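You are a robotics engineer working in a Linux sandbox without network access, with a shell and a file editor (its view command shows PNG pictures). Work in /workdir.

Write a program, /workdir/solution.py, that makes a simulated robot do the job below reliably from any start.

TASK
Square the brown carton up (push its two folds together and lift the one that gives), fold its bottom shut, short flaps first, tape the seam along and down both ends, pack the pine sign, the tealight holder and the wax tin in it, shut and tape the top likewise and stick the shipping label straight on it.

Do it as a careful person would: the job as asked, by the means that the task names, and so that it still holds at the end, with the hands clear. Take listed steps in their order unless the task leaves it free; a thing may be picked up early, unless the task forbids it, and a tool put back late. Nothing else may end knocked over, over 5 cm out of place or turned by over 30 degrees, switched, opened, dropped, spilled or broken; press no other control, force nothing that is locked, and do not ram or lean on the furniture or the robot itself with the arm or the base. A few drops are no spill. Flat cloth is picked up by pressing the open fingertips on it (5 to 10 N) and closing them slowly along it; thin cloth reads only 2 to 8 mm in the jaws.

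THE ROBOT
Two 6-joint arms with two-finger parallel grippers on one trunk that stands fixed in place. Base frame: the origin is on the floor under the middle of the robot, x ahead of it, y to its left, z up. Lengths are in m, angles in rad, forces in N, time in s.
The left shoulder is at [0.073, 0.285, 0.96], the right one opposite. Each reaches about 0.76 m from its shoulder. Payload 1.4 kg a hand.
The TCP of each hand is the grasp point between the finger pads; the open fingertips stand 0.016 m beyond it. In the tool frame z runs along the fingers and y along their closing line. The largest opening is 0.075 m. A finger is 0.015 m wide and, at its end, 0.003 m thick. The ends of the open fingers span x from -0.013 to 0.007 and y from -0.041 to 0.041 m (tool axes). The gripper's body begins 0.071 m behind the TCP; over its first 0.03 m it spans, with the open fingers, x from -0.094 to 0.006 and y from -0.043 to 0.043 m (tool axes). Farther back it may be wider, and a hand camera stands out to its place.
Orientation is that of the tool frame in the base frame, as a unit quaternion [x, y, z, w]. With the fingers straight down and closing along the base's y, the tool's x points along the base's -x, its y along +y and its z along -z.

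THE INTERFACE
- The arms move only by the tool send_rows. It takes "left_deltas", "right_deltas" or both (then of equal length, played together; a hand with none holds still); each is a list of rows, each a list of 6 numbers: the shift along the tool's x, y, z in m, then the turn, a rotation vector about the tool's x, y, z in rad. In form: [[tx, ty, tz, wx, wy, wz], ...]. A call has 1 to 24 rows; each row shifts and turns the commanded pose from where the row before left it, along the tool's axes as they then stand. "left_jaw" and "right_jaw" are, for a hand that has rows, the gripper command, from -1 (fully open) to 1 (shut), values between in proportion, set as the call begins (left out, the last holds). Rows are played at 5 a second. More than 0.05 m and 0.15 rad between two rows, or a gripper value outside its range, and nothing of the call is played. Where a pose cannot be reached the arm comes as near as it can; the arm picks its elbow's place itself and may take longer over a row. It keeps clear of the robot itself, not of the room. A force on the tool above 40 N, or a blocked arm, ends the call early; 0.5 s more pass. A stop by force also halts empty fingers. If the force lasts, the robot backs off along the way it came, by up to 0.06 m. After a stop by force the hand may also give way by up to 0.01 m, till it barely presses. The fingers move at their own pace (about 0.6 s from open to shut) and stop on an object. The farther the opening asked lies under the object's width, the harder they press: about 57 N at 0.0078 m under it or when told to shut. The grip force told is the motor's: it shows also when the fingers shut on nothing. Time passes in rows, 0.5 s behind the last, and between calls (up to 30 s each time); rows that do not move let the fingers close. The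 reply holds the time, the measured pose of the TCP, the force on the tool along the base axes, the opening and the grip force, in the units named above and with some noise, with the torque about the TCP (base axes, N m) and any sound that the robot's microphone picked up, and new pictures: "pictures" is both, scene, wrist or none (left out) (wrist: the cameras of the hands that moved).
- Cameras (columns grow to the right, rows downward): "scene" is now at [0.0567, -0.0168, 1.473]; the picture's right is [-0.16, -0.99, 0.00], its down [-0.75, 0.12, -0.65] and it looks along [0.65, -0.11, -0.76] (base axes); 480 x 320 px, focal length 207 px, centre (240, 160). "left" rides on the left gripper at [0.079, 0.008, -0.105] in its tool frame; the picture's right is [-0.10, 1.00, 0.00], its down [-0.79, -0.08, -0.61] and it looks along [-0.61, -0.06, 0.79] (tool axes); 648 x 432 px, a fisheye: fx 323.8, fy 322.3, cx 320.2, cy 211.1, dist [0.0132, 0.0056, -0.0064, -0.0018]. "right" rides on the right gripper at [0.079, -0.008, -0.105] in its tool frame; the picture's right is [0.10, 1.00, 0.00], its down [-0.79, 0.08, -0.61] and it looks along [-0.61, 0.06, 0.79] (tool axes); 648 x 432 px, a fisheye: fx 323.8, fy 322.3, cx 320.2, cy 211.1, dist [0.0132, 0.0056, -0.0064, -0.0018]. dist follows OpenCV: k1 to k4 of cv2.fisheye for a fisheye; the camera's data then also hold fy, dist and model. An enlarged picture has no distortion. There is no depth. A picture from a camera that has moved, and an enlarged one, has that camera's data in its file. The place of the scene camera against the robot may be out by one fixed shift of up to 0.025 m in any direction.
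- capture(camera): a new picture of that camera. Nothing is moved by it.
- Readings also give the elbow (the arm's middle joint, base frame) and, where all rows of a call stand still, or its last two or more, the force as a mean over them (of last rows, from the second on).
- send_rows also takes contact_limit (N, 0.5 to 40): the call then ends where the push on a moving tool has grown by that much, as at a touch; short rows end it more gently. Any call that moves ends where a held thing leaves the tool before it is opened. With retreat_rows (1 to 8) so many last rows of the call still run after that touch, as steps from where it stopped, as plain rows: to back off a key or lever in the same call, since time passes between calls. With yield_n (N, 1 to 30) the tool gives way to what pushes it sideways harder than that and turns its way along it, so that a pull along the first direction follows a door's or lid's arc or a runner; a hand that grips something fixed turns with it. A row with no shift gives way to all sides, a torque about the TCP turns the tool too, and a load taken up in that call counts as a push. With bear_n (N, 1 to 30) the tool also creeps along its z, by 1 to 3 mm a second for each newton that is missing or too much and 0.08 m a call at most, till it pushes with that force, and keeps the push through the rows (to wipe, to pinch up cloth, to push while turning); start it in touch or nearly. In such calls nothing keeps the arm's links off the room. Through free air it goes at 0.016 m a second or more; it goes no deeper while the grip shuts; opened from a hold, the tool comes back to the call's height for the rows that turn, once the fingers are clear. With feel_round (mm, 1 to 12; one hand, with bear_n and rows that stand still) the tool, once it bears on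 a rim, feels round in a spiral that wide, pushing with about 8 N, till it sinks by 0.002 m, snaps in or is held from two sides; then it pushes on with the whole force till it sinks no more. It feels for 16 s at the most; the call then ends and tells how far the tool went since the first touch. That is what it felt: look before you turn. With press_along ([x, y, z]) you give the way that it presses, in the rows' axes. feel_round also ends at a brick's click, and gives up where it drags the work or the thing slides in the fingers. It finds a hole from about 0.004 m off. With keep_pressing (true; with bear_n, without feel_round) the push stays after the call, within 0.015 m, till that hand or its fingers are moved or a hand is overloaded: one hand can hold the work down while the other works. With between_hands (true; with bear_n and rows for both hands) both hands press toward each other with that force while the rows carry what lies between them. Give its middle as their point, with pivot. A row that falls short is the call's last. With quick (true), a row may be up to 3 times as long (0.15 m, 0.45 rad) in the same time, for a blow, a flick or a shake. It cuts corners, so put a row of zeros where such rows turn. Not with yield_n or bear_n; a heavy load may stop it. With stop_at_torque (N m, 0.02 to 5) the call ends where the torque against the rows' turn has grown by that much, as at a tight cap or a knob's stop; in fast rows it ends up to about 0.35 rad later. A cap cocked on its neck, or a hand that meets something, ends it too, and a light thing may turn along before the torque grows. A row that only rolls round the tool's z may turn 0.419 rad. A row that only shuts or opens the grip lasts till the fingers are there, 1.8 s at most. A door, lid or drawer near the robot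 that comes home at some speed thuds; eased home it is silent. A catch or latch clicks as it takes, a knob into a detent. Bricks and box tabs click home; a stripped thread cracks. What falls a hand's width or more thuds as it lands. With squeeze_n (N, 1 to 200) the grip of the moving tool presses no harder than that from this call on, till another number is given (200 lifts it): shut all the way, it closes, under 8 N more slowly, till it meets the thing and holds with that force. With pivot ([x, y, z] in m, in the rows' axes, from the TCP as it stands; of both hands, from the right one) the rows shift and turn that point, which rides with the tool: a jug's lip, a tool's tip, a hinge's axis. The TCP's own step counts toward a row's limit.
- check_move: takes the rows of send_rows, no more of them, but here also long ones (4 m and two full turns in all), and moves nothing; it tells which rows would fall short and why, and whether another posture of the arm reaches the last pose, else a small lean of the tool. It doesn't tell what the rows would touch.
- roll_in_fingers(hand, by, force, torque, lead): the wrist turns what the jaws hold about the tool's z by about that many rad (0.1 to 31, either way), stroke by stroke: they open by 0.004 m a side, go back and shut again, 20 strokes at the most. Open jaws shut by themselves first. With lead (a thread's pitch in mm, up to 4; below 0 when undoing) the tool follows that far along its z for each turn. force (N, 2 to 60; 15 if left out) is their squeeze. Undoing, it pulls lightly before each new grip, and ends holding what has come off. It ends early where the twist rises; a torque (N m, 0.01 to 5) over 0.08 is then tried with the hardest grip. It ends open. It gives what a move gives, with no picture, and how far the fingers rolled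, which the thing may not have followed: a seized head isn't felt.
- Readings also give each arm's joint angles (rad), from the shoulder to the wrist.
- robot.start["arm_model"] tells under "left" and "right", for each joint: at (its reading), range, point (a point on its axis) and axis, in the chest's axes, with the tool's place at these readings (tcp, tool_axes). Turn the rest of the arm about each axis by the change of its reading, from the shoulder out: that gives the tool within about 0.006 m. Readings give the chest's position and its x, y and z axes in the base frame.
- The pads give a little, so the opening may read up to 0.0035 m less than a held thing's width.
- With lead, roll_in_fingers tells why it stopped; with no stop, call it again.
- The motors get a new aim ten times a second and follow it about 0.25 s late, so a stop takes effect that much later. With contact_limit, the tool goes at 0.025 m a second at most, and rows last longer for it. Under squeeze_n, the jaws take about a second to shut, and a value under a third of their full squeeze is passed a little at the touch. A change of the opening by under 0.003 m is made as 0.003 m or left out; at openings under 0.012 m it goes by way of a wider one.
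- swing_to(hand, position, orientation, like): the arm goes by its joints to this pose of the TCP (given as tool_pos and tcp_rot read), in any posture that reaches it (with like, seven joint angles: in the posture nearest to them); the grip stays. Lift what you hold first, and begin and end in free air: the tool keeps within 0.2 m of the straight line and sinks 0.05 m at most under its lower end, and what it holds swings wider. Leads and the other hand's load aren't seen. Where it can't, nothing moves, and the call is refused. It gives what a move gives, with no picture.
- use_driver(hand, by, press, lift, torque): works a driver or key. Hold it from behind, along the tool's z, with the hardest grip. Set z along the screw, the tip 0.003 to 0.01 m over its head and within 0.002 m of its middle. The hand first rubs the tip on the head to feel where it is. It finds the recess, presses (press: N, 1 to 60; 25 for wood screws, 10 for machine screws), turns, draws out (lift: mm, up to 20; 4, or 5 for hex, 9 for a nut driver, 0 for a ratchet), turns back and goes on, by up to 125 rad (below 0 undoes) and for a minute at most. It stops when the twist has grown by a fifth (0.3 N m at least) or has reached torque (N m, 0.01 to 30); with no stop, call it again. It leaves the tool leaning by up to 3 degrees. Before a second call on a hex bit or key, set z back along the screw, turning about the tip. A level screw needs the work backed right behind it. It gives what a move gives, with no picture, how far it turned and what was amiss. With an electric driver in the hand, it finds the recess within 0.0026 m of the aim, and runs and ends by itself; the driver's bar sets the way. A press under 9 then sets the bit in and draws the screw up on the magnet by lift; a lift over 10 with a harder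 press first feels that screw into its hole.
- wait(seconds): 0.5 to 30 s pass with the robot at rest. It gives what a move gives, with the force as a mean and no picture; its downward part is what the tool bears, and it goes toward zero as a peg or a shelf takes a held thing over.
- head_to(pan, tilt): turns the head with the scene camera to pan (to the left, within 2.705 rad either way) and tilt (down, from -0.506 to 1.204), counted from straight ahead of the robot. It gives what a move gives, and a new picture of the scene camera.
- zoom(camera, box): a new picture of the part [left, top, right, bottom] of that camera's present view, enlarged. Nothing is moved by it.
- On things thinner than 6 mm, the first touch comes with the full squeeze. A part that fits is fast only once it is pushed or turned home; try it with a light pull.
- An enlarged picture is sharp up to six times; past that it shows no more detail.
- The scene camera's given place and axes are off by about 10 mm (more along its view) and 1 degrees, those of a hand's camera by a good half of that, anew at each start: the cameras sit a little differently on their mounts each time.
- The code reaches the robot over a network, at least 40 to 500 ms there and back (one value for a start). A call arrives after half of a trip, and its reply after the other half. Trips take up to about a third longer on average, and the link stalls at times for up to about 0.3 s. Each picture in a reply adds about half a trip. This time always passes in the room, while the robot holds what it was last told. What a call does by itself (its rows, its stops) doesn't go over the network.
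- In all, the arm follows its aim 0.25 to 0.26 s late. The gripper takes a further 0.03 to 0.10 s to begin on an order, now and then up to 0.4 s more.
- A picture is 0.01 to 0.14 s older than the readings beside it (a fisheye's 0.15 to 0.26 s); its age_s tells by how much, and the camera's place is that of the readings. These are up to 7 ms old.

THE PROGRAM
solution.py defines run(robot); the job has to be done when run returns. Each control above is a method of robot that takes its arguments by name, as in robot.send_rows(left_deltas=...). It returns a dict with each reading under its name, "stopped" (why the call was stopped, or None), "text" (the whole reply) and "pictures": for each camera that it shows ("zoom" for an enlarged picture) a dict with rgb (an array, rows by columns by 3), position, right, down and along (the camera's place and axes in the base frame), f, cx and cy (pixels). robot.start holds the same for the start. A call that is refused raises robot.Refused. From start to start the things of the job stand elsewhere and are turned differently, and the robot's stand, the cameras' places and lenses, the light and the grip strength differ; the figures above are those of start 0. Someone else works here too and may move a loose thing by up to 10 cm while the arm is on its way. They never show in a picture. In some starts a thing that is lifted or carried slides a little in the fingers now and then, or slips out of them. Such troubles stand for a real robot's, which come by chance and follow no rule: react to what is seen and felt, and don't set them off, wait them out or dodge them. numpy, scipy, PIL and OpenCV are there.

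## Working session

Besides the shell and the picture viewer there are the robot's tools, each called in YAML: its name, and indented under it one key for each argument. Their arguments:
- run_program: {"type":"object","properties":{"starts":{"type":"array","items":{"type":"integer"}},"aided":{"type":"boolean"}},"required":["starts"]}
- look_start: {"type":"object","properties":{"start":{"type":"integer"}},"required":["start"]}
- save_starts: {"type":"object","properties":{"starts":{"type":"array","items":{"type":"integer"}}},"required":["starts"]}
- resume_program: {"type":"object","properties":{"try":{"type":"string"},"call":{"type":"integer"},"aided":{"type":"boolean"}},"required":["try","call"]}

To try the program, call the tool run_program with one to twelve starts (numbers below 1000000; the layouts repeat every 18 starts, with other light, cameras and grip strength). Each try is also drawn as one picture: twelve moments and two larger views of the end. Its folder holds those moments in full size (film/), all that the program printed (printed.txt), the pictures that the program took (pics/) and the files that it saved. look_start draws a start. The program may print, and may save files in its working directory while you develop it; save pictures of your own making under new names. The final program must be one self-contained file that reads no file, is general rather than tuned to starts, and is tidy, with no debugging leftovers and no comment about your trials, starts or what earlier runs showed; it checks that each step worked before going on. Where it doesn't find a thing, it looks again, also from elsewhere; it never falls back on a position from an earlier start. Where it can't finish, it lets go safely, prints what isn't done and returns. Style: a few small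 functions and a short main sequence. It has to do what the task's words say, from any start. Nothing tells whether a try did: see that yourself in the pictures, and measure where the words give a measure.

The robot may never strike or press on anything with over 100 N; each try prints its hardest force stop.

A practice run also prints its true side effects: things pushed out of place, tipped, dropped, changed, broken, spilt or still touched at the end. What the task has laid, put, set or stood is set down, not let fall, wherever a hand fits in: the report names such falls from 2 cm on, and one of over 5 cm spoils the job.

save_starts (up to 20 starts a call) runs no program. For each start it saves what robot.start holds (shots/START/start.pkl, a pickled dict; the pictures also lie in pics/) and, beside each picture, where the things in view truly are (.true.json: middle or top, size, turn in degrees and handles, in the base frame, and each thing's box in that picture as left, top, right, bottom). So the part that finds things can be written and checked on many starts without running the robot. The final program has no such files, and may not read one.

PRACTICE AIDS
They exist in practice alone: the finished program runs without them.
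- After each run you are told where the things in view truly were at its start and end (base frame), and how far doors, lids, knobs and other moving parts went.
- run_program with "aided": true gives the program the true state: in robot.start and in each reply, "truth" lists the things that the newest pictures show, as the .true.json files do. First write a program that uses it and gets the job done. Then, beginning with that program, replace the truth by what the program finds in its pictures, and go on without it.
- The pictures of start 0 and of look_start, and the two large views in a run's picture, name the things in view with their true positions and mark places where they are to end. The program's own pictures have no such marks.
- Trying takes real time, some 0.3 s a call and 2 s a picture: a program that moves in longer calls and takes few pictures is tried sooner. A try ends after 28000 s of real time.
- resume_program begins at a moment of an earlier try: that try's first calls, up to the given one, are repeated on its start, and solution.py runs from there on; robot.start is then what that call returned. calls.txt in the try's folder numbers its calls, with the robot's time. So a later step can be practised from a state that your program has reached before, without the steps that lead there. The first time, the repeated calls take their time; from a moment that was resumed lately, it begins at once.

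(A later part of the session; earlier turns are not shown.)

```bash
cd /workdir && cat src/e_square.py src/f_turn.py src/g_flaps.py src/h_tape.py
```

```text
# ---------------------------------------------------------------- squaring up


def aimed(box, ahead=0, aside=0, spin=0):
    """Fingers down, then pointed ahead and to the left by so many degrees."""
    return box.axes @ turn(AHEAD, aside) @ turn(LEFT, -ahead) @ down(spin)


def approach(arms, look, poses, **how):
    """Bring hands to their poses before a thing, and follow it if it has been moved meanwhile."""
    thing = look()
    for _ in range(4):
        goals = poses(thing)
        arms.travel(**goals, **how)
        thing = look()
        if all(norm(pose.point - goals[hand].point) < 0.012 for hand, pose in poses(thing).items()):
            return thing
    raise Trouble('it does not stay in its place')


def board_gaps(arms, box):
    corners = box.corners() * [1, 1, 0] + (TABLE + 0.007) * UP
    return [arms.things[name].gap(corners).min() for name in ('black board', 'red board', 'leaflet')]


def pin(box, style, inward, height):
    """The left fingertips at the carton's near (side 1) or far edge, where the lower layer stands out a little.
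    They come inward by a swing about the shoulder, which keeps their height."""
    side, lean, aside = style
    arm = box.foot + 0.04 * box.along - 0.1255 * side * box.across - shoulder('left')
    swing = yawed(np.degrees(inward / (np.cross(UP, arm) @ box.across)) * side)
    return Pose(shoulder('left') + swing @ arm + height * UP, swing @ aimed(box, side * lean, aside, -90))


def pin_style(arms, eyes, box):
    """The best way to pin the carton where it lies, and the room that it leaves."""
    def room(*style):
        poses = [pin(box, style, inward, 0.005) for inward in (-0.022, 0.01)]
        on_top = pin(box, style, -0.014, 0).point[0] - eyes.table_edge
        return min(0.01, on_top, arms.room(['carton'], left=poses)) - 0.0002 * (14 - style[1])

    style = best(room, (1, -1), (14, 8), (-5, -20))
    return style, room(*style)


def flat_place(arms, eyes, box):
    def at(x, y):
        return box._replace(foot=on_table([x, y]), yaw=0)

    def merit(x):
        return pin_style(arms, eyes, at(x, 0.02))[1] + min(board_gaps(arms, at(x, 0.02))[2], 0.03) - 0.02 * abs(x - 0.39)

    x, = best(merit, max(0.315, eyes.table_edge + 0.1) + np.arange(0, 0.13, 0.01))
    return at(x, *best(lambda y: min(*board_gaps(arms, at(x, y))[:2], 0.03) - 0.05 * abs(y - 0.03), np.arange(-0.1, 0.2, 0.005)))


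def lay_out(arms, eyes):
    """Drag the flat carton to where there is room beside both folds and at one of its open edges."""
    def hands(box, height=0.0, force=0.0):
        axes = {hand: aimed(box, np.interp(box.foot[0], [0.33, 0.45], [3, 18]), -15 * SIDE[hand]) for hand in SIDE}
        return {hand: Pose(box.foot + ahead * box.across + s * box.along + (0.008 + height) * UP, axes[hand], -force * UP)
                for hand, s in (('left', 0.05), ('right', -0.2))}

    box = eyes.box
    goal = flat_place(arms, eyes, box)
    ahead = max(0, 0.335 - min(box.foot[0], goal.foot[0]))
    for _ in range(4):
        if (norm(box.foot - goal.foot) < 0.03 and abs(box.yaw) < 5 and min(board_gaps(arms, box)) > min(board_gaps(arms, goal)) - 0.01
                and pin_style(arms, eyes, box)[1] > 0.001):
            return
        box = approach(arms, eyes.carton, lambda box: hands(box, 0.035), opening=0)
        arms.move(step=0.012, rest=1, **in_step(hands(box), hands(box, 0, 8), hands(goal, 0, 8)))
        for _ in range(2):
            for hand in SIDE:
                arms.trim(hand, AHEAD, LEFT)
            arms.move(rest=1, **hands(goal, 0, 8))
        arms.move(step=0.015, **in_step(hands(goal, 0, 2), hands(goal, 0.05)))
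        box = eyes.carton(foot=goal.foot, yaw=0)


def pin_lower_layer(arms, eyes, style):
    """Bring the fingertips over the lower layer till they meet the upper one, and press down there."""
    hover = 0.0055
    for _ in range(4):
        box = eyes.carton()
        arms.move(step=0.008, rest=1, left=[pin(box, style, -0.015, height) for height in (0.02, -0.008)])
        floor, height = arms.where('left')[2], -0.005
        for _ in range(10):
            short = floor + hover - arms.where('left')[2]
            if short < 0.0007:
                break
            height += min(short, 0.003)
            arms.move(left=pin(box, style, -0.015, height))
        arms.move(rest=1, left=[pin(box, style, inward, height) for inward in np.linspace(-0.015, 0.007, 8)])
        came_at = arms.where('left')[2] - floor
        arms.move(step=0.003, rest=2, left=[pin(box, style, 0.009, height - 0.008), pin(box, style, 0.009, floor - TABLE + CARD).pushing(-16 * UP)])
        rests_at = arms.where('left')[2] - floor  # DEV log(arms, 'came %.4f rests %.4f' % (came_at, rests_at))
        if 0.001 < rests_at < 0.0055:
            return eyes.carton()
        hover = np.clip(came_at + (0.0015 if rests_at < 0.003 else -0.002), 0.0045, 0.008)
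        arms.move(step=0.01, left=[pin(box, style, 0.006, 0.012), pin(box, style, -0.005, 0.02)])
    raise Trouble('the lower layer is not pinned')


def loosen(arms, eyes):
    """Start the stiff folds: hold the lower layer down, and push the fold that gives up toward that finger."""
    def finger(box, skew, out=0.0, height=0.0):
        under = 0.006 * (sin(skew) * box.along + cos(skew) * UP)
        return Pose(box.fold(skew) - 0.07 * style[0] * box.across - under - out * box.along + height * UP, aimed(box, 4, 30))

    def push(skew, force, press=0.0):
        pose = finger(box, skew, 0, floor)
        way = unit(held.point - pose.point)
        return dict(left=held.pushing(-18 * UP - 0.6 * force * way * [1, 1, 0]), right=pose.pushing(force * way - press * UP))

    style = pin_style(arms, eyes, eyes.box)[0]
    approach(arms, eyes.carton, lambda box: dict(left=pin(box, style, -0.015, 0.03), right=finger(box, 0, 0.02, 0.035)), opening=0)
    box = pin_lower_layer(arms, eyes, style)
    held = Pose(arms.where('left'), arms.aim('left').axes)
    arms.move(step=0.006, rest=1, right=[finger(box, 0, 0.012, height) for height in (0.025, -0.005)])
    floor = arms.where('right')[2] - TABLE
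    arms.move(step=0.004, rest=1, right=[finger(box, 1, 0.012, floor + 0.002), finger(box, 1, -0.004, floor + 0.001)])
    arms.move(step=0.006, rest=2, **in_step(push(1, 2, 2), push(1, 8, 3)))
    for stage in ((10, 11), (17, 14), (23, 15), (26, 17)):
        arms.move(step=0.006, rest=2, **push(*stage))
        if arms.where('right')[2] - floor > box.fold(15)[2] or norm(arms.lag('right')) > 0.035:
            break
    arms.move(rest=6, **{hand: arms.aim(hand) for hand in SIDE})
    arms.move(step=0.01, **in_step(push(18, 6), push(8, 1)))
    arms.move(step=0.015, left=[held, pin(box, style, -0.005, 0.06)], right=[finger(box, 0, 0.025, z) for z in (0.02, 0.05)])
    eyes.foresee(skew=FLAT)


def push_folds(arms, eyes):
    """Push the two folds together and lift the one that gives, till the carton leans the other way."""
    def hands(box, skew, force=0.0, lean=0.0, out=0.0, height=0.0):
        foot = box.foot - 0.012 * box.across
        fixed, gives = foot + HALF_LENGTH * box.along, box._replace(foot=foot).fold(skew)
        way = unit(gives - fixed)
        left = fixed + (0.003 + out) * box.along + (floor['left'] + 0.001 + height) * UP
        right = gives - (0.009 + out) * box.along + (floor['right'] + height - 0.15 * sin(bite) - CARD) * UP
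        return dict(left=Pose(left, aimed(box, ahead, -lean), force * way * [1, 1, 0.3]),
                    right=Pose(right, aimed(box, ahead, np.interp(skew, [10, 70], [10, 0])), -force * way))

    def push(*stages, rest=1):
        arms.move(step=0.008, rest=rest, **in_step(*(hands(box, *stage) for stage in stages)))

    box, floor = eyes.box, dict.fromkeys(SIDE, 0.0)
    bite, ahead = min(box.skew, 8), np.interp(box.foot[0], [0.35, 0.47], [5, 20])
    box = approach(arms, eyes.carton, lambda box: hands(box, box.skew, 0, 0, 0.014, 0.035), opening=0)
    arms.move(step=0.005, rest=1, **hands(box, bite, 0, 0, 0.014, -0.008))
    floor = {hand: arms.where(hand)[2] - TABLE for hand in SIDE}
    push((box.skew, 0, 0, 0.014, 0.003), (box.skew, 0, 0, -0.004, 0.002), rest=2)
    for stage in ((box.skew, 8), (12, 12), (28, 12), (45, 11)):
        push((max(stage[0], box.skew), stage[1]), rest=2)
    box = eyes.carton(skew=45)
    expect(box.skew > 28, 'the carton does not open')
    push((60, 8, 3))
    box = box._replace(foot=box.foot + min(0, -0.09 - box.foot[1]) * box.along)
    push((62, 6, 8))
    box = eyes.carton(foot=box.foot + arms.lag('right') * [0, -1, 0], skew=62)
    floor['left'] = arms.where('left')[2] - TABLE
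    push((65, 6, 10), (78, 5, 25), (90, 4, 35), (100, 4, 42), (110, 4, 50), (124, 4, 55), rest=15)
    arms.move(step=0.012, **in_step(*(hands(box, skew, 0, 45) for skew in (105, 90, 75, 60)), hands(box, 60, 0, 45, 0.03, 0.05)))
    eyes.foresee(skew=75)


def press_over(arms, eyes):
    """Lean the carton over as far as its folds go, from where it springs back to square."""
    def finger(box, skew, height=0.0, force=0.0):
        moment = 0.55 * np.clip((skew - box.skew) / 48, 0, 1)
        push = (moment / 0.15 + force * cos(skew)) / sin(skew) * box.along - force * UP
        return Pose(box.fold(skew) + 0.025 * box.along + (CARD + height) * UP, aimed(box, 8, 5), push if force else ZERO)

    def stop(box, out=0.0, height=0.0, force=0.0):
        return Pose(box.foot + (HALF_LENGTH + CARD + out) * box.along + (0.006 + height) * UP, aimed(box, 10, -48), -force * box.along)

    box = approach(arms, eyes.carton, lambda box: dict(left=stop(box, 0.02, 0.02), right=finger(box, box.skew, 0.03)), opening=0)
    arms.move(step=0.005, rest=1, left=stop(box, 0.002), right=finger(box, box.skew, -0.006))
    height = (arms.where('right') - finger(box, box.skew).point)[2]
    arms.move(step=0.007, **in_step(*(dict(left=stop(box, 0, 0, 2), right=finger(box, skew, height, 6)) for skew in np.linspace(box.skew, 105, 4))))
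    arms.move(step=0.015, left=[stop(box, 0.05, 0.02), stop(box, 0.11, 0.05)])
    arms.move(step=0.007, rest=10, right=[finger(box, skew, height, 6) for skew in (115, 127, 139)])
    arms.move(step=0.01, right=[finger(box, skew, height, 5) for skew in (125, 112, 104)] + [finger(box, 98, height), finger(box, 98, 0.05)])
    eyes.foresee(skew=90)


def square_up(arms, eyes):
    for _ in range(6):
        skew = eyes.carton().skew
        if abs(skew - 90) < 4:
            return
        if skew < 15:
            lay_out(arms, eyes)
            loosen(arms, eyes)
        (push_folds if skew < 55 else press_over)(arms, eyes)
    raise Trouble('the carton is not square')


# ---------------------------------------------------------------- moving and tipping the carton

LYING_YAW = -20


def leaning(hand, box, tilt, toward, spin=0):
    """Fingers at the hand's end of the carton: tilted from level toward ahead (0) or down (90), and spun about their length."""
    inward, lean = -SIDE[hand] * box.along, cos(toward) * box.across - sin(toward) * UP
    return frame(cos(tilt) * inward + sin(tilt) * lean, lean) @ yawed(spin)


def touching(point, normal, axes, force=0.0):
    """The leading edge of the fingertips on a surface, pressing on it."""
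    return Pose(point, axes, -force * normal, np.array([np.interp(normal @ axes[:, 0], [-0.1, 0.1], [0.005, -0.011]), 0, 0.015]))


def on_end(hand, box, point, style, out=0.0, force=0.0):
    """Fingertips on the end wall, across from a point in the carton's middle plane."""
    outward = SIDE[hand] * box.along
    return touching(point + (HALF_LENGTH + CARD + out) * outward, outward, leaning(hand, box, *style), force)


def slide(arms, eyes, foot, yaw, near=0.015, straight=4):
    """Take the carton between the fingertips and slide it to a place."""
    def hand_at(hand, box, style, out=0.0, force=0.0, height=0.0):
        rise = {BOTTOM_UP: -0.015, UPRIGHT: 0.015}.get(box.turns, 0)
        return on_end(hand, box, box.middle + (rise + height) * UP, style, out, force)

    def hands(box, *how):
        return {hand: hand_at(hand, box, styles[hand], *how) for hand in SIDE}

    for _ in range(4):
        box = eyes.carton()
        if norm(box.foot - foot) < near and abs(box.yaw - yaw) < straight:
            return
        goal = box._replace(foot=foot, yaw=yaw)
        styles = {hand: best(lambda *style: min(0.03, arms.room(['carton'], **{hand: [hand_at(hand, b, style, 0.02) for b in (box, goal)]})),
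                             (42, 50), (70, 50, 85, 35), (0, 180)) for hand in SIDE}
        box = approach(arms, eyes.carton, lambda box: hands(box, 0.03, 0, 0.01), opening=0)
        squeeze = 4 if box.turns == LYING else 6
        arms.move(step=0.008, **in_step(hands(box, -0.002), hands(box, 0, squeeze)))
        way = [box._replace(foot=box.foot + k * (foot - box.foot), yaw=box.yaw + k * (yaw - box.yaw)) for k in (0.33, 0.67, 1)]
        arms.move(step=0.015, rest=1, **in_step(*(hands(b, 0, squeeze) for b in way)))
        for hand in SIDE:
            arms.trim(hand, goal.across)
        arms.move(rest=1, **hands(goal, 0, squeeze))
        arms.move(step=0.01, **in_step(hands(goal), hands(goal, 0.035, 0, 0.015)))
        eyes.foresee(foot=foot, yaw=yaw)
    raise Trouble('the carton does not stay where it is slid to')


def stand_up(arms, eyes):
    """Hook the lying carton's upper flap, pinch it as the carton rises on its far edge, and stand it on that end."""
    def pinch(box, style, angle, lift=0.0):
        aside, tilt, flip = style
        k, reach = np.interp(angle, [25, 72], [0, 1]), LONG_HINGE + FLAP
        axes = yawed((1 - k) * box.yaw)
        pivot = (1 - k) * (box.foot + reach * box.across) + k * (eyes.site - (HALF_WIDTH + CARD) * AHEAD)
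        edge = pivot + axes @ turn(LEFT, angle) @ [-2 * reach, aside, 2 * HALF_WIDTH + 1.5 * CARD] + lift * UP
        inward, along, normal = (axes @ turn(LEFT, np.interp(angle, [0, 25, 72, 90], [38, 38, 90, 95]))).T
        fingers = sin(tilt) * inward - cos(tilt) * along
        return Pose(edge + 0.026 * inward, frame(fingers, flip * np.cross(normal, fingers)))

    def room(*style):
        way = [pinch(box, style, 0, 0.008).back(0.06)] + [pinch(box, style, angle, 0.01) for angle in (0, 25, 50, 72, 90)]
        return min(0.02, arms.room(['carton'], 0.04, left=way))

    box = eyes.carton()
    style = best(room, (0.035, 0.055), (40, 30), (1, -1))  # DEV print(style, room(*style))
    box = approach(arms, eyes.carton, lambda box: dict(left=pinch(box, style, 0, 0.008).back(0.06)), opening=0.065)
    arms.move(step=0.012, rest=1, left=pinch(box, style, 0, 0.005))
    arms.grip(left=0.024)
    arms.move(step=0.012, left=[pinch(box, style, angle) for angle in (8, 16, 22)])
    arms.move(rest=3, opening=0, left=pinch(box, style, 25))
    expect(0.0005 < arms.gap('left') < 0.008, 'the flap is not between the fingers')
    eyes.may_have_turns = {box.turns, box.turns + 1}
    arms.move(step=0.015, rest=1, left=[pinch(box, style, angle, lift) for angle, lift in ((35, 0.01), (47, 0.02), (60, 0.02), (72, 0.025))])
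< truncated lines 277-295 >
...)]
        return min(0.012, arms.room(['carton'], **{hand: way}))

    box = eyes.carton()
    styles = {hand: best(lambda *style: room(hand, style), (24, 32, 42), (30, 40, 20, 50), (180, 0)) for hand in SIDE}  # DEV print(styles, [round(float(room(h, styles[h])), 3) for h in SIDE])
    box = approach(arms, eyes.carton, lambda box: hands(box, 0, 0.005, 0.03), opening=0)
    arms.move(step=0.008, rest=1, **hands(box, 0, 0, 0.012))
    for hand in SIDE:
        arms.trim(hand, box.across, UP)
    arms.move(step=0.006, rest=3, **in_step(hands(box, 0, 0, -0.004), hands(box, 0, 0, 0, 12)))
    eyes.may_have_turns = {BOTTOM_UP, LYING_TAPED}
    arms.move(step=0.008, **in_step(*(hands(box, k, lift, 0, 12) for k, lift in ((0.1, 0.03), (0.3, 0.055), (0.55, 0.06), (0.8, 0.05), (1, 0.03)))))
    arms.move(step=0.005, rest=1, **hands(box, 1, -0.008, 0, 12))
    arms.move(step=0.008, **in_step(hands(box, 1), hands(box, 1, 0.005, 0.03)))
    eyes.foresee(foot=foot, yaw=yaw, turns=LYING_TAPED)


def turn_to(arms, eyes, turns):
    foot = lying_site(arms, eyes)
    for _ in range(6):
        box = eyes.carton()
        if box.turns == turns:
            return
        if box.turns == BOTTOM_UP:
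            slide(arms, eyes, eyes.site, 0, 0.03, 30)
            lay_down(arms, eyes, foot - 0.02 * AHEAD, LYING_YAW)
        else:
            slide(arms, eyes, foot, LYING_YAW, 0.02, 6)
            stand_up(arms, eyes)
    raise Trouble('the carton does not turn over')


def lying_site(arms, eyes):
    """Where the lying carton leaves the left hand room at its open end."""
    def merit(x, y):
        black, red, leaflet = board_gaps(arms, Carton(on_table([x, y]), LYING_YAW, LYING, 90, [0] * 4))
        return min(black, red, 0.015) + 3 * min(leaflet, 0.008) - 0.1 * abs(y + 0.02) - 0.2 * abs(x - eyes.site[0] - 0.03)

    return on_table(best(merit, eyes.site[0] + np.arange(-0.02, 0.04, 0.005), np.arange(-0.1, 0.1, 0.01)))


def choose_site(arms, box):
    """Where the carton is to stand: in easy reach, clear of the leaflet, and with room for the right hand."""
    def merit(x, y):
        black, red, leaflet = np.min([board_gaps(arms, Carton(on_table([x, y]), yaw, UPRIGHT, 90, [0] * 4)) for yaw in (0, TAPING_YAW)], 0)
        return min(black, 0.02) + 2 * min(leaflet, 0.03) + 0.1 * min(red, 0.15) - 0.2 * abs(y - 0.03) - 0.1 * abs(x - 0.38)

    nearest = max(0.32, box.corners()[:, 0].min() + 0.085)
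    return on_table(best(merit, nearest + np.arange(0, 0.07, 0.01), np.arange(-0.08, 0.12, 0.01)))


# ---------------------------------------------------------------- the flaps

TAPING_YAW = -27


def on_flap(box, flap, angle, reach, out=0.0):
    """A point on a flap's outer face with the flap folded in by angle, the way to its free edge, and its normal."""
    side = 1 if flap in (NEAR, RIGHT_END) else -1
    if flap in (NEAR, FAR):
        inward, hinge = side * box.across, LONG_HINGE * UP - side * HALF_WIDTH * box.across
    else:
        inward, hinge = side * yawed(box.skew - 90) @ box.along, SHORT_HINGE * UP - side * HALF_LENGTH * box.along
    edgeward, normal = cos(angle) * UP + sin(angle) * inward, sin(angle) * UP - cos(angle) * inward
    return box.middle + hinge - CARD / 2 * inward + reach * edgeward + (0.002 + out) * normal, edgeward, normal


def ease_short_flaps(arms, eyes):
    """Pinch both short flaps, hold the carton square by them and bend their stiff creases once:
    pushed in unbent, they would fold the carton flat again."""
    def pinch(hand, box, angle, height=0.0):
        point, edgeward, normal = on_flap(box, LEFT_END if hand == 'left' else RIGHT_END, angle, 0.047, -0.002)
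        across = SIDE[hand] * np.cross(normal, edgeward)
        return Pose(point + height * UP, frame(sin(ahead) * across - cos(ahead) * edgeward, -across))

    def hands(box, *how):
        return {hand: pinch(hand, box, *how) for hand in SIDE}

    box = eyes.carton()
    ahead = np.interp(box.foot[0], [0.33, 0.45], [18, 35])
    box = approach(arms, eyes.carton, lambda box: hands(box, 0, 0.055), opening=0.05)
    arms.move(step=0.012, rest=1, **hands(box, 0))
    arms.grip(left=0, right=0)
    expect(all(0.0005 < arms.gap(hand) < 0.008 for hand in SIDE), 'a short flap is not between the fingers')
    box = box._replace(yaw=box.yaw + (box.skew - 90) / 2, skew=90)
    arms.move(step=0.006, rest=2, **in_step(*(hands(box, angle, -0.004) for angle in (0, -15, -30, -45))))
    arms.move(step=0.008, rest=1, **in_step(*(hands(box, angle) for angle in (-30, -15, 0, 10))))
    arms.grip(left=0.03, right=0.03)
    arms.move(step=0.015, **hands(box, 0, 0.06))
    eyes.foresee(yaw=box.yaw, skew=90)


def fold_short_flaps(arms, eyes):
    """Bend both short flaps right down into the carton, so that they stay down when let go.
    At first the fingers are spread, which keeps the end walls square."""
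    def finger(hand, box, angle, force=0.0, out=0.0):
        point, _, normal = on_flap(box, LEFT_END if hand == 'left' else RIGHT_END, angle, np.interp(angle, [90, 150], [0.055, 0.045]), out)
        tilt = np.interp(angle, [0, 25, 45, 90, 135, 150, 180], [22, 28, 36, 50, 58, 64, 89])
        return touching(point, normal, leaning(hand, box._replace(yaw=box.yaw + box.skew - 90), tilt, 90), force)

    def hands(box, *how):
        return {hand: finger(hand, box, *how) for hand in SIDE}

    for _ in range(3):
        box = eyes.carton()
        if min(box.flaps[LEFT_END], box.flaps[RIGHT_END]) > 88:
            return
        start = np.clip(min(box.flaps[LEFT_END], box.flaps[RIGHT_END]) - 10, 0, 45)
        box = approach(arms, eyes.carton, lambda box: hands(box, start, 0, 0.025), opening=0.06)
        arms.move(step=0.008, rest=1, **in_step(hands(box, start, 0, -0.002), hands(box, start, 1.5)))
        box = box._replace(yaw=box.yaw + (box.skew - 90) / 2, skew=90)
        arms.move(step=0.005, rest=1, **hands(box, start, 2))
        for hand in SIDE:
            arms.trim(hand, box.across)
        arms.move(step=0.006, **in_step(*(hands(box, a, 4) for a in np.linspace(start + 5, 60, 5))))
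        arms.move(step=0.01, opening=0, **in_step(*(hands(box, a, 3) for a in range(75, 151, 15))))
        for hand in SIDE:
            arms.move(step=0.01, rest=2, **{hand: [finger(hand, box, a, 4) for a in (165, 178)]})
            arms.move(step=0.012, **{hand: [finger(hand, box, a, 3) for a in (165, 150)]})
        arms.move(step=0.015, **in_step(*(hands(box, a) for a in (135, 120, 105, 90, 75)), hands(box, 45, 0, 0.035)))
        eyes.foresee(yaw=box.yaw, skew=90, flaps=(0, 0, 97, 97))
    raise Trouble('the short flaps do not stay down')


def on_seam(hand, box, along, across, force=0.0, height=0.0, toward=90):
    point = box.top + along * box.along + across * box.across + height * UP
    return Pose(point, leaning(hand, box, 45, toward), -force * UP, np.array([0.003, 0, 0.016]))


def fold_long_flaps(arms, eyes):
    """Fold the near flap while the right hand steadies the carton by the far one, then that; the right hand keeps both shut."""
    def finger(hand, box, angle, force=0.0, out=0.0, reach=0.062, height=0.0):
        point, _, normal = on_flap(box, NEAR if hand == 'left' else FAR, angle, reach, out + 0.004 * cos(angle) ** 2)
        along, toward = (np.interp(angle, [30, 75], [0, 0.02]), 45 + angle / 4) if hand == 'left' else (-0.04, 85)
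        return Pose(point + along * box.along + height * UP, leaning(hand, box, 42, toward), -force * normal, np.array([0, 0, 0.016]))

    def pinch(box, angle, force=ZERO):
        point = on_flap(box, FAR, angle, 0.058, -0.002)[0] - 0.045 * box.along
        return Pose(point, turn(box.along, -angle) @ leaning('right', box, 42, 90), force, ZERO)

    def fold(hand, flap, stages):
        for angle, force in stages:
            steady = dict(right=pinch(box, 25, -4 * UP - force * cos(angle) * box.across)) if hand == 'left' else {}
            arms.move(step=0.008, rest=1, **{hand: finger(hand, box, angle, force)}, **steady)
            arms.trim(hand, on_flap(box, flap, angle, 0)[1])

    box = approach(arms, eyes.carton, lambda box: dict(left=finger('left', box, 0, 0, 0.025, height=0.04), right=pinch(box, box.flaps[FAR]).back(0.055)),
                   opening={'left': 0, 'right': 0.05})
    arms.move(step=0.012, rest=1, left=finger('left', box, 0, 0, 0.02), right=pinch(box, box.flaps[FAR]))
    arms.grip(right=0)
    expect(0.0005 < arms.gap('right') < 0.008, 'the far flap is not between the fingers')
    arms.move(step=0.008, right=[pinch(box, angle, -5 * UP) for angle in (15, 30, 45)])
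    arms.move(step=0.008, rest=1, left=finger('left', box, 0), right=pinch(box, 25, -4 * UP))
    arms.trim('left', UP, box.along)
    fold('left', NEAR, ((15, 5), (30, 8), (45, 7), (60, 6), (75, 5), (90, 8)))
    arms.move(step=0.01, right=[pinch(box, 55, -2 * UP), pinch(box, 40)])
    arms.move(rest=2, opening=0.045, right=pinch(box, 35))
    arms.move(step=0.015, right=pinch(box, 30).back(0.06))
    arms.move(step=0.015, opening=0, right=[finger('right', box, 25, 0, 0.02, 0.085), finger('right', box, 25, 0, 0.012)])
    fold('right', FAR, ((45, 2), (60, 3), (75, 4), (90, 8)))
    arms.move(step=0.008, rest=1, left=on_seam('left', box, 0.025, -0.018, 10, toward=68), right=on_seam('right', box, -0.04, 0.012, 10))
    arms.move(step=0.008, rest=2, opening=0.04, right=on_seam('right', box, -0.06, 0, 12))
    arms.move(step=0.008, right=on_seam('right', box, -0.075, 0, 16))
    arms.withdraw('left', by=0.08)
    eyes.foresee(flaps=(90, 90, 90, 90))
    expect(min(eyes.carton().flaps[:2]) > 80, 'the long flaps are not shut')


# ---------------------------------------------------------------- the tape gun

CARRY_HOLD = handle_hold(1, 75, 0.215)
WORK_HOLD = handle_hold(-1, 75, 0.195)


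def pick_gun(arms, eyes, hold):
    arms.arm['left'].take()
    gun = approach(arms, eyes.gun, lambda gun: dict(left=hold.pose(gun).back(0.07)), opening=0.06)
    arms.move(step=0.015, rest=1, left=hold.pose(gun))
    arms.grip(left=0)
    expect(0.012 < arms.gap('left') < 0.035, 'the handle is not between the fingers')
    arms.arm['left'].take(*hold.load())
    arms.things.pop('gun')
    arms.move(step=0.012, left=hold.pose(gun).moved(0.03 * UP))
    return gun


def put_gun(arms, eyes, hold, gun):
    arms.travel(left=hold.pose(gun).moved(0.03 * UP))
    arms.move(step=0.006, rest=1, left=hold.pose(gun).moved(-0.004 * UP))
    arms.arm['left'].take()
    arms.move(left=hold.pose(gun))
    arms.grip(left=0.06)
    arms.move(step=0.02, left=hold.pose(gun).back(0.08))
    eyes.foresee_gun(gun)


def gun_stand(arms):
    """Where the gun waits between jobs: across the free end of its board, so that both holds reach it."""
    board, feeder = arms.things['black board'], arms.things['feeder']

    def lying(yaw, ahead, aside):
        return lying_gun([*(board.middle + board.axes @ [ahead, aside, 0])[:2], yaw])

    def room(*place):
        gun = lying(*place)
        poses = [hold.pose(gun).back(by) for hold in (CARRY_HOLD, WORK_HOLD) for by in (0, 0.08)]
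        body = gun.roller + GUN_BALLS[:, :3] @ gun.axes.T
        return min(0.022, arms.room(['gun', 'black board'], 0.06, left=poses), (feeder.gap(body) - GUN_BALLS[:, 3]).min() - 0.004)

    return lying(*best(room, (-80, -90, -70, -100), (-0.085, -0.065, -0.045), (0.09, 0.065, 0.04, 0.01)))


def roller_at(box, hold, along, height, lean, push=0.0, press=0.0):
    """The gun upright in the seam's plane, its handle leaning toward the left end."""
    nose, way = -cos(lean) * UP - sin(lean) * box.along, cos(lean) * box.along - sin(lean) * UP
    gun = Gun(box.top + along * box.along + height * UP, np.column_stack([nose, -way, np.cross(way, nose)]))
    return hold.pose(gun, push * box.along - press * UP)


def sight_gun(arms, eyes, hold):
    """Measure how the gun really sits in the hand."""
    tcp, axes = arms.reading('left')
    gun = eyes.held_gun(hold.gun(tcp, axes))
    hold = Hold(axes.T @ (gun.roller - tcp), axes.T @ gun.axes)
    arms.arm['left'].take(*hold.load())
    return hold


def tack(arms, box, hold):
    """A short strip across the middle of the seam keeps the flaps shut while the right hand makes way."""
    arms.move(step=0.012, rest=2, left=roller_at(box, hold, 0, 0.028, 25))
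    arms.trim('left')
    arms.move(step=0.005, rest=1, left=[roller_at(box, hold, 0, 0.008, 25), roller_at(box, hold, 0, ROLLER, 25, 0, 6)])
    arms.move(step=0.01, rest=1, left=roller_at(box, hold, 0.06, ROLLER, 25, 0, 6))
    arms.move(step=0.012, left=[roller_at(box, hold, s, z, 25) for s, z in ((0.06, ROLLER), (0.06, 0.08), (0.08, 0.12))])


def steady(box, force=0.0, height=0.0):
    """The right fingertips on the far flap, the hand leaning out of the gun's way."""
    outward = box.axes @ [sin(40), -cos(40), 0]
    axes = frame(-sin(55) * outward - cos(55) * UP, UP)
    return Pose(box.top - 0.04 * box.along + 0.055 * box.across + height * UP, axes, -force * UP, np.array([-0.011, 0, 0.015]))


def run_strip(arms, box, hold):
    """One strip up the right end, along the seam and down the left end, cut off on the blade."""
    end, tail = HALF_LENGTH + CARD, 0.058

    def at(*how):
        return roller_at(box, hold, *how)

    arms.move(step=0.025, rest=1, left=[at(-0.145, 0.05, 8), at(-0.145, -tail, 6)])
    arms.trim('left')
    arms.move(step=0.005, rest=2, left=[at(-end - ROLLER, -tail, 6), at(-end - ROLLER, -tail, 6, 3)])
    arms.move(step=0.007, left=[at(-end - ROLLER * cos(a), ROLLER * sin(a), 8 + a / 8, 3 * cos(a), 5 * sin(a)) for a in (0, 30, 60, 90)])
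    for along, lean in ((-0.04, 30), (0.03, 40), (0.09, 50)):
        arms.move(step=0.01, left=at(along, ROLLER, lean, 0, 6))
        arms.trim('left', box.across)
    arms.trim('left', box.along)
    arms.move(step=0.005, left=[at(end + ROLLER * sin(a), ROLLER * cos(a), 50 + a / 7, 2 * cos(a), 4 * cos(a) + 2 * sin(a)) for a in (0, 30, 60, 90)])
    arms.move(step=0.006, rest=1, left=[at(end + ROLLER, -0.015, 63, 0, 2), at(end + ROLLER, -0.03, 63, -3, 2)])
    arms.trim('left', UP, box.across)
    arms.move(step=0.006, rest=1, left=at(end + ROLLER, -tail, 63, -3, 2))
    arms.move(step=0.008, left=at(end + ROLLER, -tail, 28, -3))
    arms.move(step=0.012, left=[at(0.16, -0.03, 25), at(0.17, 0.06, 20)])


def tape_seam(arms, eyes, stand):
    pick_gun(arms, eyes, WORK_HOLD)
    arms.move(left=arms.aim('left').moved(0.08 * UP))
    box = eyes.carton()
    arms.travel(left=roller_at(box, WORK_HOLD, 0.03, 0.05, 25))
    hold = sight_gun(arms, eyes, WORK_HOLD)
    tack(arms, box, hold)
    arms.withdraw('right')
    box = eyes.carton()
    expect(min(box.flaps[:2]) > 80, 'the tack does not hold')
    arms.travel(right=steady(box, 0, 0.03), opening=0)
    arms.move(step=0.008, rest=1, right=[steady(box), steady(box, 14)])
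    arms.move(rest=2, left=roller_at(box, hold, -0.06, 0.05, 15))
    hold = sight_gun(arms, eyes, hold)
    run_strip(arms, box, hold)
    arms.withdraw('right')
    put_gun(arms, eyes, hold, stand)
```

```bash
cd /workdir && sed -n 172,214p src/d_eyes.py && sed -n 70,100p src/f_turn.py && cat dev/aid.py dev/off.py dev/b.sh dev/m1.py dev/m3.py dev/o.py
```

```text
    def refine(self, shape, x, spread, reaches=(6, 3, 2)):
        """Fit the numbers x of a shape to the picture's edges; spread tells how far each may be off."""
        guess, spread = np.array(x, float), np.array(spread, float)
        x = np.zeros(len(guess))
        for reach in reaches:
            miss = self.sightings(shape(guess + x * spread), reach)
            x = adjust(lambda x: miss(shape(guess + x * spread)), x)
        return guess + x * spread

    def quality(self, shape, colour):
        """How much of a shape is in view, how clear its edges are there, and how much of it has its colour."""
        sketch = Sketch(shape, self.eye)
        pixels, _, layer = self.directed(sketch.points, sketch.ways)
        shown, spots = self.sample(self.open, pixels), self.project(sketch.spots)
        areas = sketch.areas * self.sample(self.open, spots)
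        return (shown.mean(), self.sample(self.edges[1], pixels, layer).sum() / (shown.sum() + 1),
                self.sample(self.colour(colour), spots) @ areas / (areas.sum() + 1e-9))

    def merit(self, shape, colour):
        shown, edges, coloured = self.quality(shape, colour)
        return min(shown, 0.4) * edges * (0.2 + coloured)

    def peak(self, colour, z, size, near, within):
        """Where, at height z, a patch of that size shows most of a colour."""
        xs, ys = (near[k] + np.arange(-within[k], within[k], 0.004) for k in (0, 1))
        grid = np.stack(np.broadcast_arrays(xs[:, None], ys, z), -1)
        amount = self.sample(self.colour(colour) * self.open, self.project(grid))
        return grid.reshape(-1, 3)[cv2.GaussianBlur(amount, (0, 0), size / 0.012, borderType=cv2.BORDER_CONSTANT).argmax()]


def adjust(misses, x):
    """Robust Gauss-Newton steps; x is scaled so that it is expected to be about 0 +- 1."""
    for _ in range(2):
        now = misses(x)
        slope = np.column_stack([(misses(x + 0.01 * e) - now) / 0.01 for e in np.eye(len(x))])
        step = np.zeros(len(x))
        for _ in range(6):
            weighted = slope.T / (1 + ((now + slope @ step) / 0.6) ** 2)
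            step = np.linalg.solve(weighted @ slope + np.eye(len(x)), -weighted @ now - x)
        x = x + step
    return x


    box = approach(arms, eyes.carton, lambda box: dict(left=pinch(box, style, 0, 0.008).back(0.06)), opening=0.065)
    arms.move(step=0.012, rest=1, left=pinch(box, style, 0, 0.005))
    arms.grip(left=0.024)
    arms.move(step=0.012, left=[pinch(box, style, angle) for angle in (8, 16, 22)])
    arms.move(rest=3, opening=0, left=pinch(box, style, 25))
    expect(0.0005 < arms.gap('left') < 0.008, 'the flap is not between the fingers')
    eyes.may_have_turns = {box.turns, box.turns + 1}
    arms.move(step=0.015, rest=1, left=[pinch(box, style, angle, lift) for angle, lift in ((35, 0.01), (47, 0.02), (60, 0.02), (72, 0.025))])
    arms.trim('left')
    arms.move(step=0.008, rest=1, left=[pinch(box, style, angle, lift) for angle, lift in ((78, 0.012), (84, 0.003), (90, -0.005))])
    arms.grip(left=0.04)
    arms.move(step=0.02, left=[pinch(box, style, 90, lift) for lift in (0.02, 0.07)])
    eyes.foresee(foot=eyes.site, yaw=0, turns=box.turns + 1, flaps=(0, 0, 0, 0))


def lay_down(arms, eyes, foot, yaw):
    """Lift the taped carton by its ends, off its middle, so that it swings onto its far side."""
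    def hand_at(hand, box, style, k, lift=0.0, out=0.0, force=0.0):
        start, end = box.middle - 0.04 * box.across, foot + (HALF_WIDTH + CARD + 0.04) * UP
        now = box._replace(yaw=box.yaw + k * (yaw - box.yaw))
        return on_end(hand, now, start + k * (end - start) + lift * UP, np.add(style, [0, 70 * k, 0]), out, force)

    def hands(box, *how):
        return {hand: hand_at(hand, box, styles[hand], *how) for hand in SIDE}

    def room(hand, style):
        way = [hand_at(hand, box, style, *how) for how in ((0, 0, 0.025), (0, 0), (0.5, 0.05), (1, 0.03), (1, -0.005), (1, 0, 0.025))]
        return min(0.012, arms.room(['carton'], **{hand: way}))

    box = eyes.carton()
    styles = {hand: best(lambda *style: room(hand, style), (24, 32, 42), (30, 40, 20, 50), (180, 0)) for hand in SIDE}  # DEV print(styles, [round(float(room(h, styles[h])), 3) for h in SIDE])
# ======== development only: truth-backed eyes, logging ========
import pickle, os
np.set_printoptions(precision=3, suppress=True, linewidth=160)
def carton_fit(th):
    def model(x):
        K=Rot.from_rotvec(x[3:6]).as_matrix(); H,L,W=K.T; a=x[6]; d=-np.cos(a)*L+np.sin(a)*W; n=np.sin(a)*L+np.cos(a)*W; o=x[:3]
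        side={'front':(o-0.075*d-0.00175*W,L,0.051),'back':(o+0.075*d+0.00175*W,-L,0.051),'left':(o+0.105*L+0.00175*n,d,0.047),'right':(o-0.105*L-0.00175*n,-d,0.047)}
        r=[]
        for k,(p,ax,h) in side.items():
            t=th.get('brown carton %s wall'%k)
            if t: r+=[*(p-t['centre']),*(0.1*(H+t['axis'])),0.1*(a-np.radians(180-t['now'] if k=='back' else t['now']))]
            for e,sg in (('bottom',1),('top',-1)):
                t=th.get('brown carton %s %s flap'%(k,e))
                if t: r+=[*(p-sg*h*H-t['pivot']),*(0.1*(sg*ax-t['axis']))]
        return r+[1e-5*(a-np.pi/2)]*7
    top=None
    for b in (0,1.57,-1.57,3.0):
        s=least_squares(model,[0.4,0,0.82,0,b,0,1.4])
        if top is None or s.cost<top.cost: top=s
        if top.cost<2e-5: break
    x=top.x
    return x[:3],Rot.from_rotvec(x[3:6]).as_matrix(),np.degrees(x[6])
def true_carton(th,old):
    o,K,a=carton_fit(th); yaw=yaw_of(K[:,1])-90; H=yawed(yaw).T@K[:,0]
    pitch=np.degrees(np.arctan2(-H[2],H[0])); turns=int(round(pitch/90))%4
    foot=on_table(o+(0.075*cos(a)*K[:,1] if turns==0 else 0))
    names={1:('front bottom','back bottom','left bottom','right bottom'),3:('back top','front top','left top','right top')}.get(turns)
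    flaps=tuple(th.get('brown carton %s flap'%n,{'now':old.flaps[i]})['now'] for i,n in enumerate(names)) if names else (0,0,0,0)
    box=Carton(foot,yaw,turns,a,flaps)
    return box,(wrap(pitch,90),np.degrees(np.arcsin(K[2,1])),o[2]-box.middle[2])
def true_gun(t,G0):
    c=np.array(t['centre']); d=np.array(t['handles'][0])-c
    def f(w):
        G=Rot.from_rotvec(w).as_matrix()@G0; n=G[:,0]
        return [*((G@[-0.0935,-0.017,0]-d)/0.0005),(np.degrees(np.arccos(np.clip(G[2,2],-1,1)))-t['tilt'])/0.3,*(0.02*w),wrap(yaw_of(n)-t['yaw'])/0.5]
    G=yawed(t['yaw']) if t['tilt']<3 else Rot.from_rotvec(least_squares(f,np.zeros(3)).x).as_matrix()@G0
    return Gun(c+G@[0.1415,-0.0505,0],G)
def true_block(t):
    lo,hi=t['foot_top_z']; return Block(np.array([*t['centre'][:2],(lo+hi)/2]),yawed(t['yaw']),np.array([*t['size'][:2],hi-lo])/2)
LAST={}
def overlay(v,name,*shapes):
    im=(v.picture['rgb']*(0.65+0.35*v.open)[...,None]).astype(np.uint8)
    for s in shapes:
        for u in v.project(Sketch(s,v.eye,0.005).points): cv2.circle(im,tuple(int(k) for k in np.round(u)),0,(0,255,255),-1)
    cv2.putText(im,'%d %s'%(CALLS[0],name),(4,14),0,0.5,(255,255,0),1); cv2.imwrite('o_%04d.jpg'%CALLS[0],im[...,::-1])
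def show_box(b): return '%d (%.3f %.3f) y%.0f a%.0f%s'%(b.turns,*b.foot[:2],b.yaw,b.skew,np.round(b.flaps).astype(int) if b.turns%2 else '')
class DevEyes(Eyes):
    said=None
    def look(s,*a,**k):
        s.view=v=Eyes.look(s,*a,**k); import sys; pic=dict(v.picture); pic['rgb']=cv2.imencode('.png',pic['rgb'])[1]
        with open('data.pkl','ab') as f:
            pickle.dump(dict(tag=sys._getframe(1).f_code.co_name,call=CALLS[0],pic=pic,truth=LAST.get('truth'),mount=s.mount.copy(),box=s.box and tuple(s.box),hidden=s.hidden(k.get('with_load',True)),
                whole=None if s.whole.picture is getattr(s,'kept',None) else s.whole.picture,pose={h:s.arms.reading(h) for h in SIDE},things={k:tuple(t) for k,t in s.things.items()}),f)
        s.kept=s.whole.picture; return v
    def th(s): return {t['name']:t for t in LAST.get('truth') or []}
    def shows_carton(s,view,box):
        ok=Eyes.shows_carton(s,view,box); q=view.quality((box.faces(),NOTHING),'card'); overlay(view,show_box(box)+' q%.2f %.2f %.2f'%q,(box.faces(),NOTHING)); text='BOX '+show_box(box); th=s.th()
        if sum('wall' in n or 'flap' in n for n in th)>=4:
            t,off=true_carton(th,box); e=1000*(box.foot-t.foot)[:2]
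            if t.turns!=box.turns or np.abs(e).max()>6 or abs(t.yaw-box.yaw)>2.5 or abs(t.skew-box.skew)>2.5 or np.abs(np.subtract(t.flaps,box.flaps)).max()>6: text+=' TRUE '+show_box(t)
            if max(abs(off[0]),abs(off[1]))>2.5: text+=' OFF %.0f %.0f'%off[:2]
        else: text+=' ?'
        if not ok or q[1]<0.13: text+=' Q %.2f %.2f %.2f'%q
        if not ok or s.said is None or s.said.turns!=box.turns or norm(s.said.foot-box.foot)>0.004 or np.abs(carton_numbers(s.said)-carton_numbers(box)).max()>2.5 or 'TRUE' in text: log(s.arms,text)
        s.said=box; return ok
    def fingertip_offset(s):
        o=Eyes.fingertip_offset(s); overlay(s.view,'tips'); log(s.arms,'tips %s'%np.round(1000*o[:2])); return o
    def gun(s):
        try: g=Eyes.gun(s)
        except Trouble: overlay(s.view,'no gun'); raise
        overlay(s.view,'gun q%.2f %.2f %.2f'%s.view.quality(gun_shape(g),'red'),gun_shape(g)); t=s.th().get('red tape gun')
        if t and norm(g.roller-true_gun(t,g.axes).roller)>0.007: log(s.arms,'gun err %s tilt %s'%(np.round(1000*(g.roller-true_gun(t,g.axes).roller)),t['tilt']))
        return g
    def held_gun(s,guess):
        try: g=Eyes.held_gun(s,guess)
        except Trouble: overlay(s.view,'no held gun',gun_shape(guess)); raise
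        overlay(s.view,'held q%.2f %.2f %.2f'%s.view.quality(gun_shape(g),'red'),gun_shape(g)); t=s.th().get('red tape gun')
        log(s.arms,'held gun off %s %s true %s'%(np.round(1000*(g.roller-guess.roller)),np.degrees(Rot.from_matrix(g.axes@guess.axes.T).as_rotvec()).round(),np.round(1000*(true_gun(t,g.axes).roller-guess.roller)) if t else '?'))
        return g
def log(arms,text): print('%4.0f #%d %s'%(arms.reply['time'],CALLS[0],text))
CALLS=[0]
class Counted:
    def __init__(s,r): s._r=r; s.start=r.start; s.Refused=r.Refused
    def __getattr__(s,n):
        def call(**k):
            CALLS[0]+=1; r=getattr(s._r,n)(**k); LAST['truth']=r.get('truth')
            extra=[l for l in r.get('text','').split('\n') if l and not l.startswith(('time','left','right','chest','head','stops so far','stopped in','picture','zoom','truth'))]
            extra+=[l.replace('out of reach, approached as far as the arm can:','') for l in r.get('text','').split('\n') if 'out of reach' in l]
            if extra and n=='send_rows': print('     #%d'%CALLS[0],' | '.join(extra)[:150])
            return r
        return call
def traced(name):
    f=globals()[name]
    def g(arms,*a,**k):
        log(arms,'> '+name); save(); return f(arms,*a,**k)
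    g.__name__=name; globals()[name]=g
for n in 'lay_out loosen push_folds press_over slide stand_up lay_down ease_short_flaps fold_short_flaps fold_long_flaps pick_gun put_gun tape_seam tack run_strip'.split(): traced(n)
CROP=np.s_[80:293,160:480]; ONLY=None; TRACE=set(); SHOW='wrist'; FORCES=False; SPLIT=0; LOCAL=False
def fmt(v): return '('+' '.join('%d'%round(k) for k in v)+')'
_move=Arms.move
def move(s,*a,**k):
    import sys; fr=sys._getframe(1); name=fr.f_code.co_name
    n=min([len(k[h]) if isinstance(k[h],list) else 1 for h in SIDE if h in k])
    if name in TRACE and SPLIT and n>SPLIT:
        for i in range(0,n,SPLIT): traced_move(s,name,*a,**{**k,'rest':k.get('rest',0) if i+SPLIT>=n else 0,**{h:k[h][i:i+SPLIT] for h in SIDE if h in k}})
    else: traced_move(s,name,*a,**k)
def traced_move(s,name,*a,**k):
    _move(s,*a,**k)
    if name in TRACE:
        hands=[h for h in SIDE if h in k]; text=' '.join('%s%s%s'%(h[0].upper(),fmt(1000*s.lag(h)),'F'+fmt(s.reply[h+'_force']) if FORCES else '') for h in hands); th={}
        for h in ([h for h in hands if ONLY in (None,h)] if SHOW=='wrist' else ['zoom'] if SHOW=='zoom' else []):
            if h=='zoom': v=EYE[0].look(np.mean([s.aim(h).point for h in hands],0),0.16); im=v.picture['rgb'].copy()
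            else: r=s.robot.capture(camera=h); im=cv2.resize(r['pictures'][h]['rgb'][CROP],(480,320),interpolation=cv2.INTER_CUBIC); im=(255*(im/255)**0.7).astype(np.uint8)
            th.update({t['name']:t for t in LAST['truth'] or []})
            cv2.putText(im,'%d %s %s'%(CALLS[0],name,h),(4,14),0,0.5,(255,255,0),1); cv2.imwrite('o_%04d.jpg'%CALLS[0],im[...,::-1])
        if sum('wall' in n or 'flap' in n for n in th)>=2:
            t,off=true_carton(th,EYE[0].box); text+=' T '+show_box(t)+(' OFF %.0f %.0f %.3f'%off if max(abs(off[0]),abs(off[1]),500*abs(off[2]))>2.5 else '')
            if LOCAL:
                o,K,_=carton_fit(th); text+=' in '+' '.join(fmt(1000*K.T@(s.where(h)-o))+fmt(100*K.T@s.reading(h)[1][:,2]) for h in hands)
            elif t.turns==0: text+=''.join(' %s%.0f'%(''.join(w[0] for w in n.split()[2:4]),v['now']) for n,v in th.items() if 'flap' in n and abs(v['now'])>1)
        log(s,' .%s %s'%(name[:5],text))
Arms.move=move; EYE=[]
_route=Arms.route
def route(s,hand,goal,other,ignore):
    q=_route(s,hand,goal,other,ignore); b=s.arm[hand].balls(q); g=np.minimum(s.clearance(b,ignore),apart(b,other))
    if g.min()<min(0.012,g[0]-0.004,g[-1]-0.004): print('     #%d ROUTE'%CALLS[0],hand,np.round(1000*g[::2]).astype(int))
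    return q
Arms.route=route
_row=Arm.row
def row(s,aim):
    q,m=joints(s.name,[aim])
    if m[0]<-0.03 and CALLS[0]!=getattr(s,'warned',None): s.warned=CALLS[0]; print('     #%d REACH'%CALLS[0],s.name,aim.point,q[0].round(1),m.round(2))
    return _row(s,aim)
Arm.row=row

def save(name=None):
    e=EYE[0]; a=e.arms
    st=dict(e={k:(tuple(v) if isinstance(v,tuple) else v) for k,v in e.__dict__.items() if k in('mount','box','site','table_edge','lying_gun','may_have_turns')},whole=e.whole.picture,
        things={k:tuple(t) for k,t in a.things.items()},arm={h:{k:(tuple(v) if k=='aim' else v) for k,v in a.arm[h].__dict__.items()} for h in SIDE},calls=CALLS[0],time=a.reply['time'],
        more={k:tuple(v) for k,v in MORE.items()})
    pickle.dump(st,open('s_%d.pkl'%CALLS[0],'wb'))
    if name: log(a,'saved '+name)
MORE={}
def restore(run):
    import glob; p=np.array(EYE[0].arms.reading('left')[0])
    st=min((pickle.load(open(f,'rb')) for f in glob.glob('/workdir/runs/%s_*/s_*.pkl'%run)),key=lambda st:abs(st.get('time',0)-EYE[0].arms.reply['time'])+norm(st['arm']['left']['aim'][0]-p)); e=EYE[0]; a=e.arms; e.__dict__.update(st['e']); e.box=Carton(*e.box); e.lying_gun=Gun(*e.lying_gun); e.whole=View(st['whole'],e.mount)
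    a.things.update({k:Block(*t) for k,t in st['things'].items()}); CALLS[0]=st['calls']; MORE.update({k:Gun(*v) for k,v in st['more'].items()})
    if abs(st['time']-a.reply['time'])>0.6: print('RESTORE MISMATCH',st['time'],a.reply['time'])
    for h in SIDE: a.arm[h].__dict__.update(st['arm'][h]); a.arm[h].aim=Pose(*a.arm[h].aim)
def run(robot):
    import traceback
    robot=Counted(robot); arms=Arms(robot)
    EYE.append(EYES(robot,arms))
    try: main(arms,EYE[0])
    except Trouble as e: log(arms,'TROUBLE %s'%e)
    except Exception: print(traceback.format_exc()[-700:])
    robot.head_to(pan=2.5,tilt=-0.4)
EYES=DevEyes
# offline helpers: exec(open('dev/off.py').read())
import glob,pickle,sys
exec(''.join(open(f).read() for f in sorted(glob.glob('/workdir/src/[a-y]*.py'))+['/workdir/dev/aid.py']).replace('  # DEV ','; '))
def records(run):
    f=open(glob.glob('/workdir/runs/%s*/data.pkl'%run)[0],'rb'); whole=None
    while True:
        try: d=pickle.load(f)
        except EOFError: return
        if d['whole'] is not None: whole=View(d['whole'],d['mount'])
        whole.remount(d['mount']); d['pic']['rgb']=cv2.imdecode(d['pic']['rgb'],1); d['w']=whole
        d['view']=lambda d=d:View(d['pic'],d['mount'],d['w'],d['hidden']); d['th']={t['name']:t for t in d['truth'] or []}
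        yield d
def drawn(v,text,*shapes):
    im=(v.picture['rgb']*(0.65+0.35*v.open)[...,None]).astype(np.uint8)
    for s in shapes:
        for u in v.project(Sketch(s,v.eye,0.005).points): cv2.circle(im,tuple(int(k) for k in np.round(u)),0,(0,255,255),-1)
    cv2.putText(im,text,(4,14),0,0.5,(255,255,0),1); return im[...,::-1]
def sheet(ims,cols=3,sc=1.0):
    ims=[cv2.resize(i,None,fx=sc,fy=sc,interpolation=cv2.INTER_AREA) for i in ims]; ims+=[ims[0]*0]*(-len(ims)%cols)
    cv2.imwrite('/workdir/pics/a.png',np.vstack([np.hstack(ims[i:i+cols]) for i in range(0,len(ims),cols)]))
cd /workdir; cat src/[a-c]*.py $(ls src/d_*.py 2>/dev/null) src/[e-y]*.py dev/aid.py dev/$1.py | sed 's/  # DEV /; /' > solution.py; python3 -m py_compile solution.py
TRACE={'loosen'}; SHOW='zoom'; FORCES=False
def main(arms,eyes):
    arms.park(); eyes.survey(); eyes.site=choose_site(arms,eyes.box); MORE['home']=eyes.gun(); MORE['stand']=stand=gun_stand(arms)
    print('site',eyes.site[:2],'stand',stand.roller[:2],round(yaw_of(stand.axes[:,0])),'edge %.3f'%eyes.table_edge,'flat',flat_place(arms,eyes,eyes.box).foot[:2])
    pick_gun(arms,eyes,CARRY_HOLD); put_gun(arms,eyes,CARRY_HOLD,stand); arms.park('left'); eyes.gun(); save('a')
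    square_up(arms,eyes); save('b')
    turn_to(arms,eyes,BOTTOM_UP); save('c')
TRACE={'fold_short_flaps','ease_short_flaps'}; SHOW='zoom'; FORCES=False; SPLIT=2
def main(arms,eyes):
    restore('101')
    ease_short_flaps(arms,eyes); fold_short_flaps(arms,eyes); save('d')
import sys,glob,cv2,numpy as np,os
# o.py run-prefix|last start lo hi [cols scale]
a=sys.argv[1:]; runs=sorted(glob.glob('/workdir/runs/*_start%s'%a[0]),key=lambda r:int(os.path.basename(r).split('_')[0])); r=runs[-1]
fs=[f for f in sorted(glob.glob(r+'/o_*.jpg')) if int(a[1])<=int(f[-8:-4])<=int(a[2])]; cols=int(a[3]) if len(a)>3 else 4; sc=float(a[4]) if len(a)>4 else 0.75
ims=[cv2.resize(cv2.imread(f),None,fx=sc,fy=sc,interpolation=cv2.INTER_AREA) for f in fs]; ims+=[ims[0]*0]*(-len(ims)%cols)
cv2.imwrite('/workdir/pics/a.png',np.vstack([np.hstack(ims[i:i+cols]) for i in range(0,len(ims),cols)])); print(r,len(fs))
```

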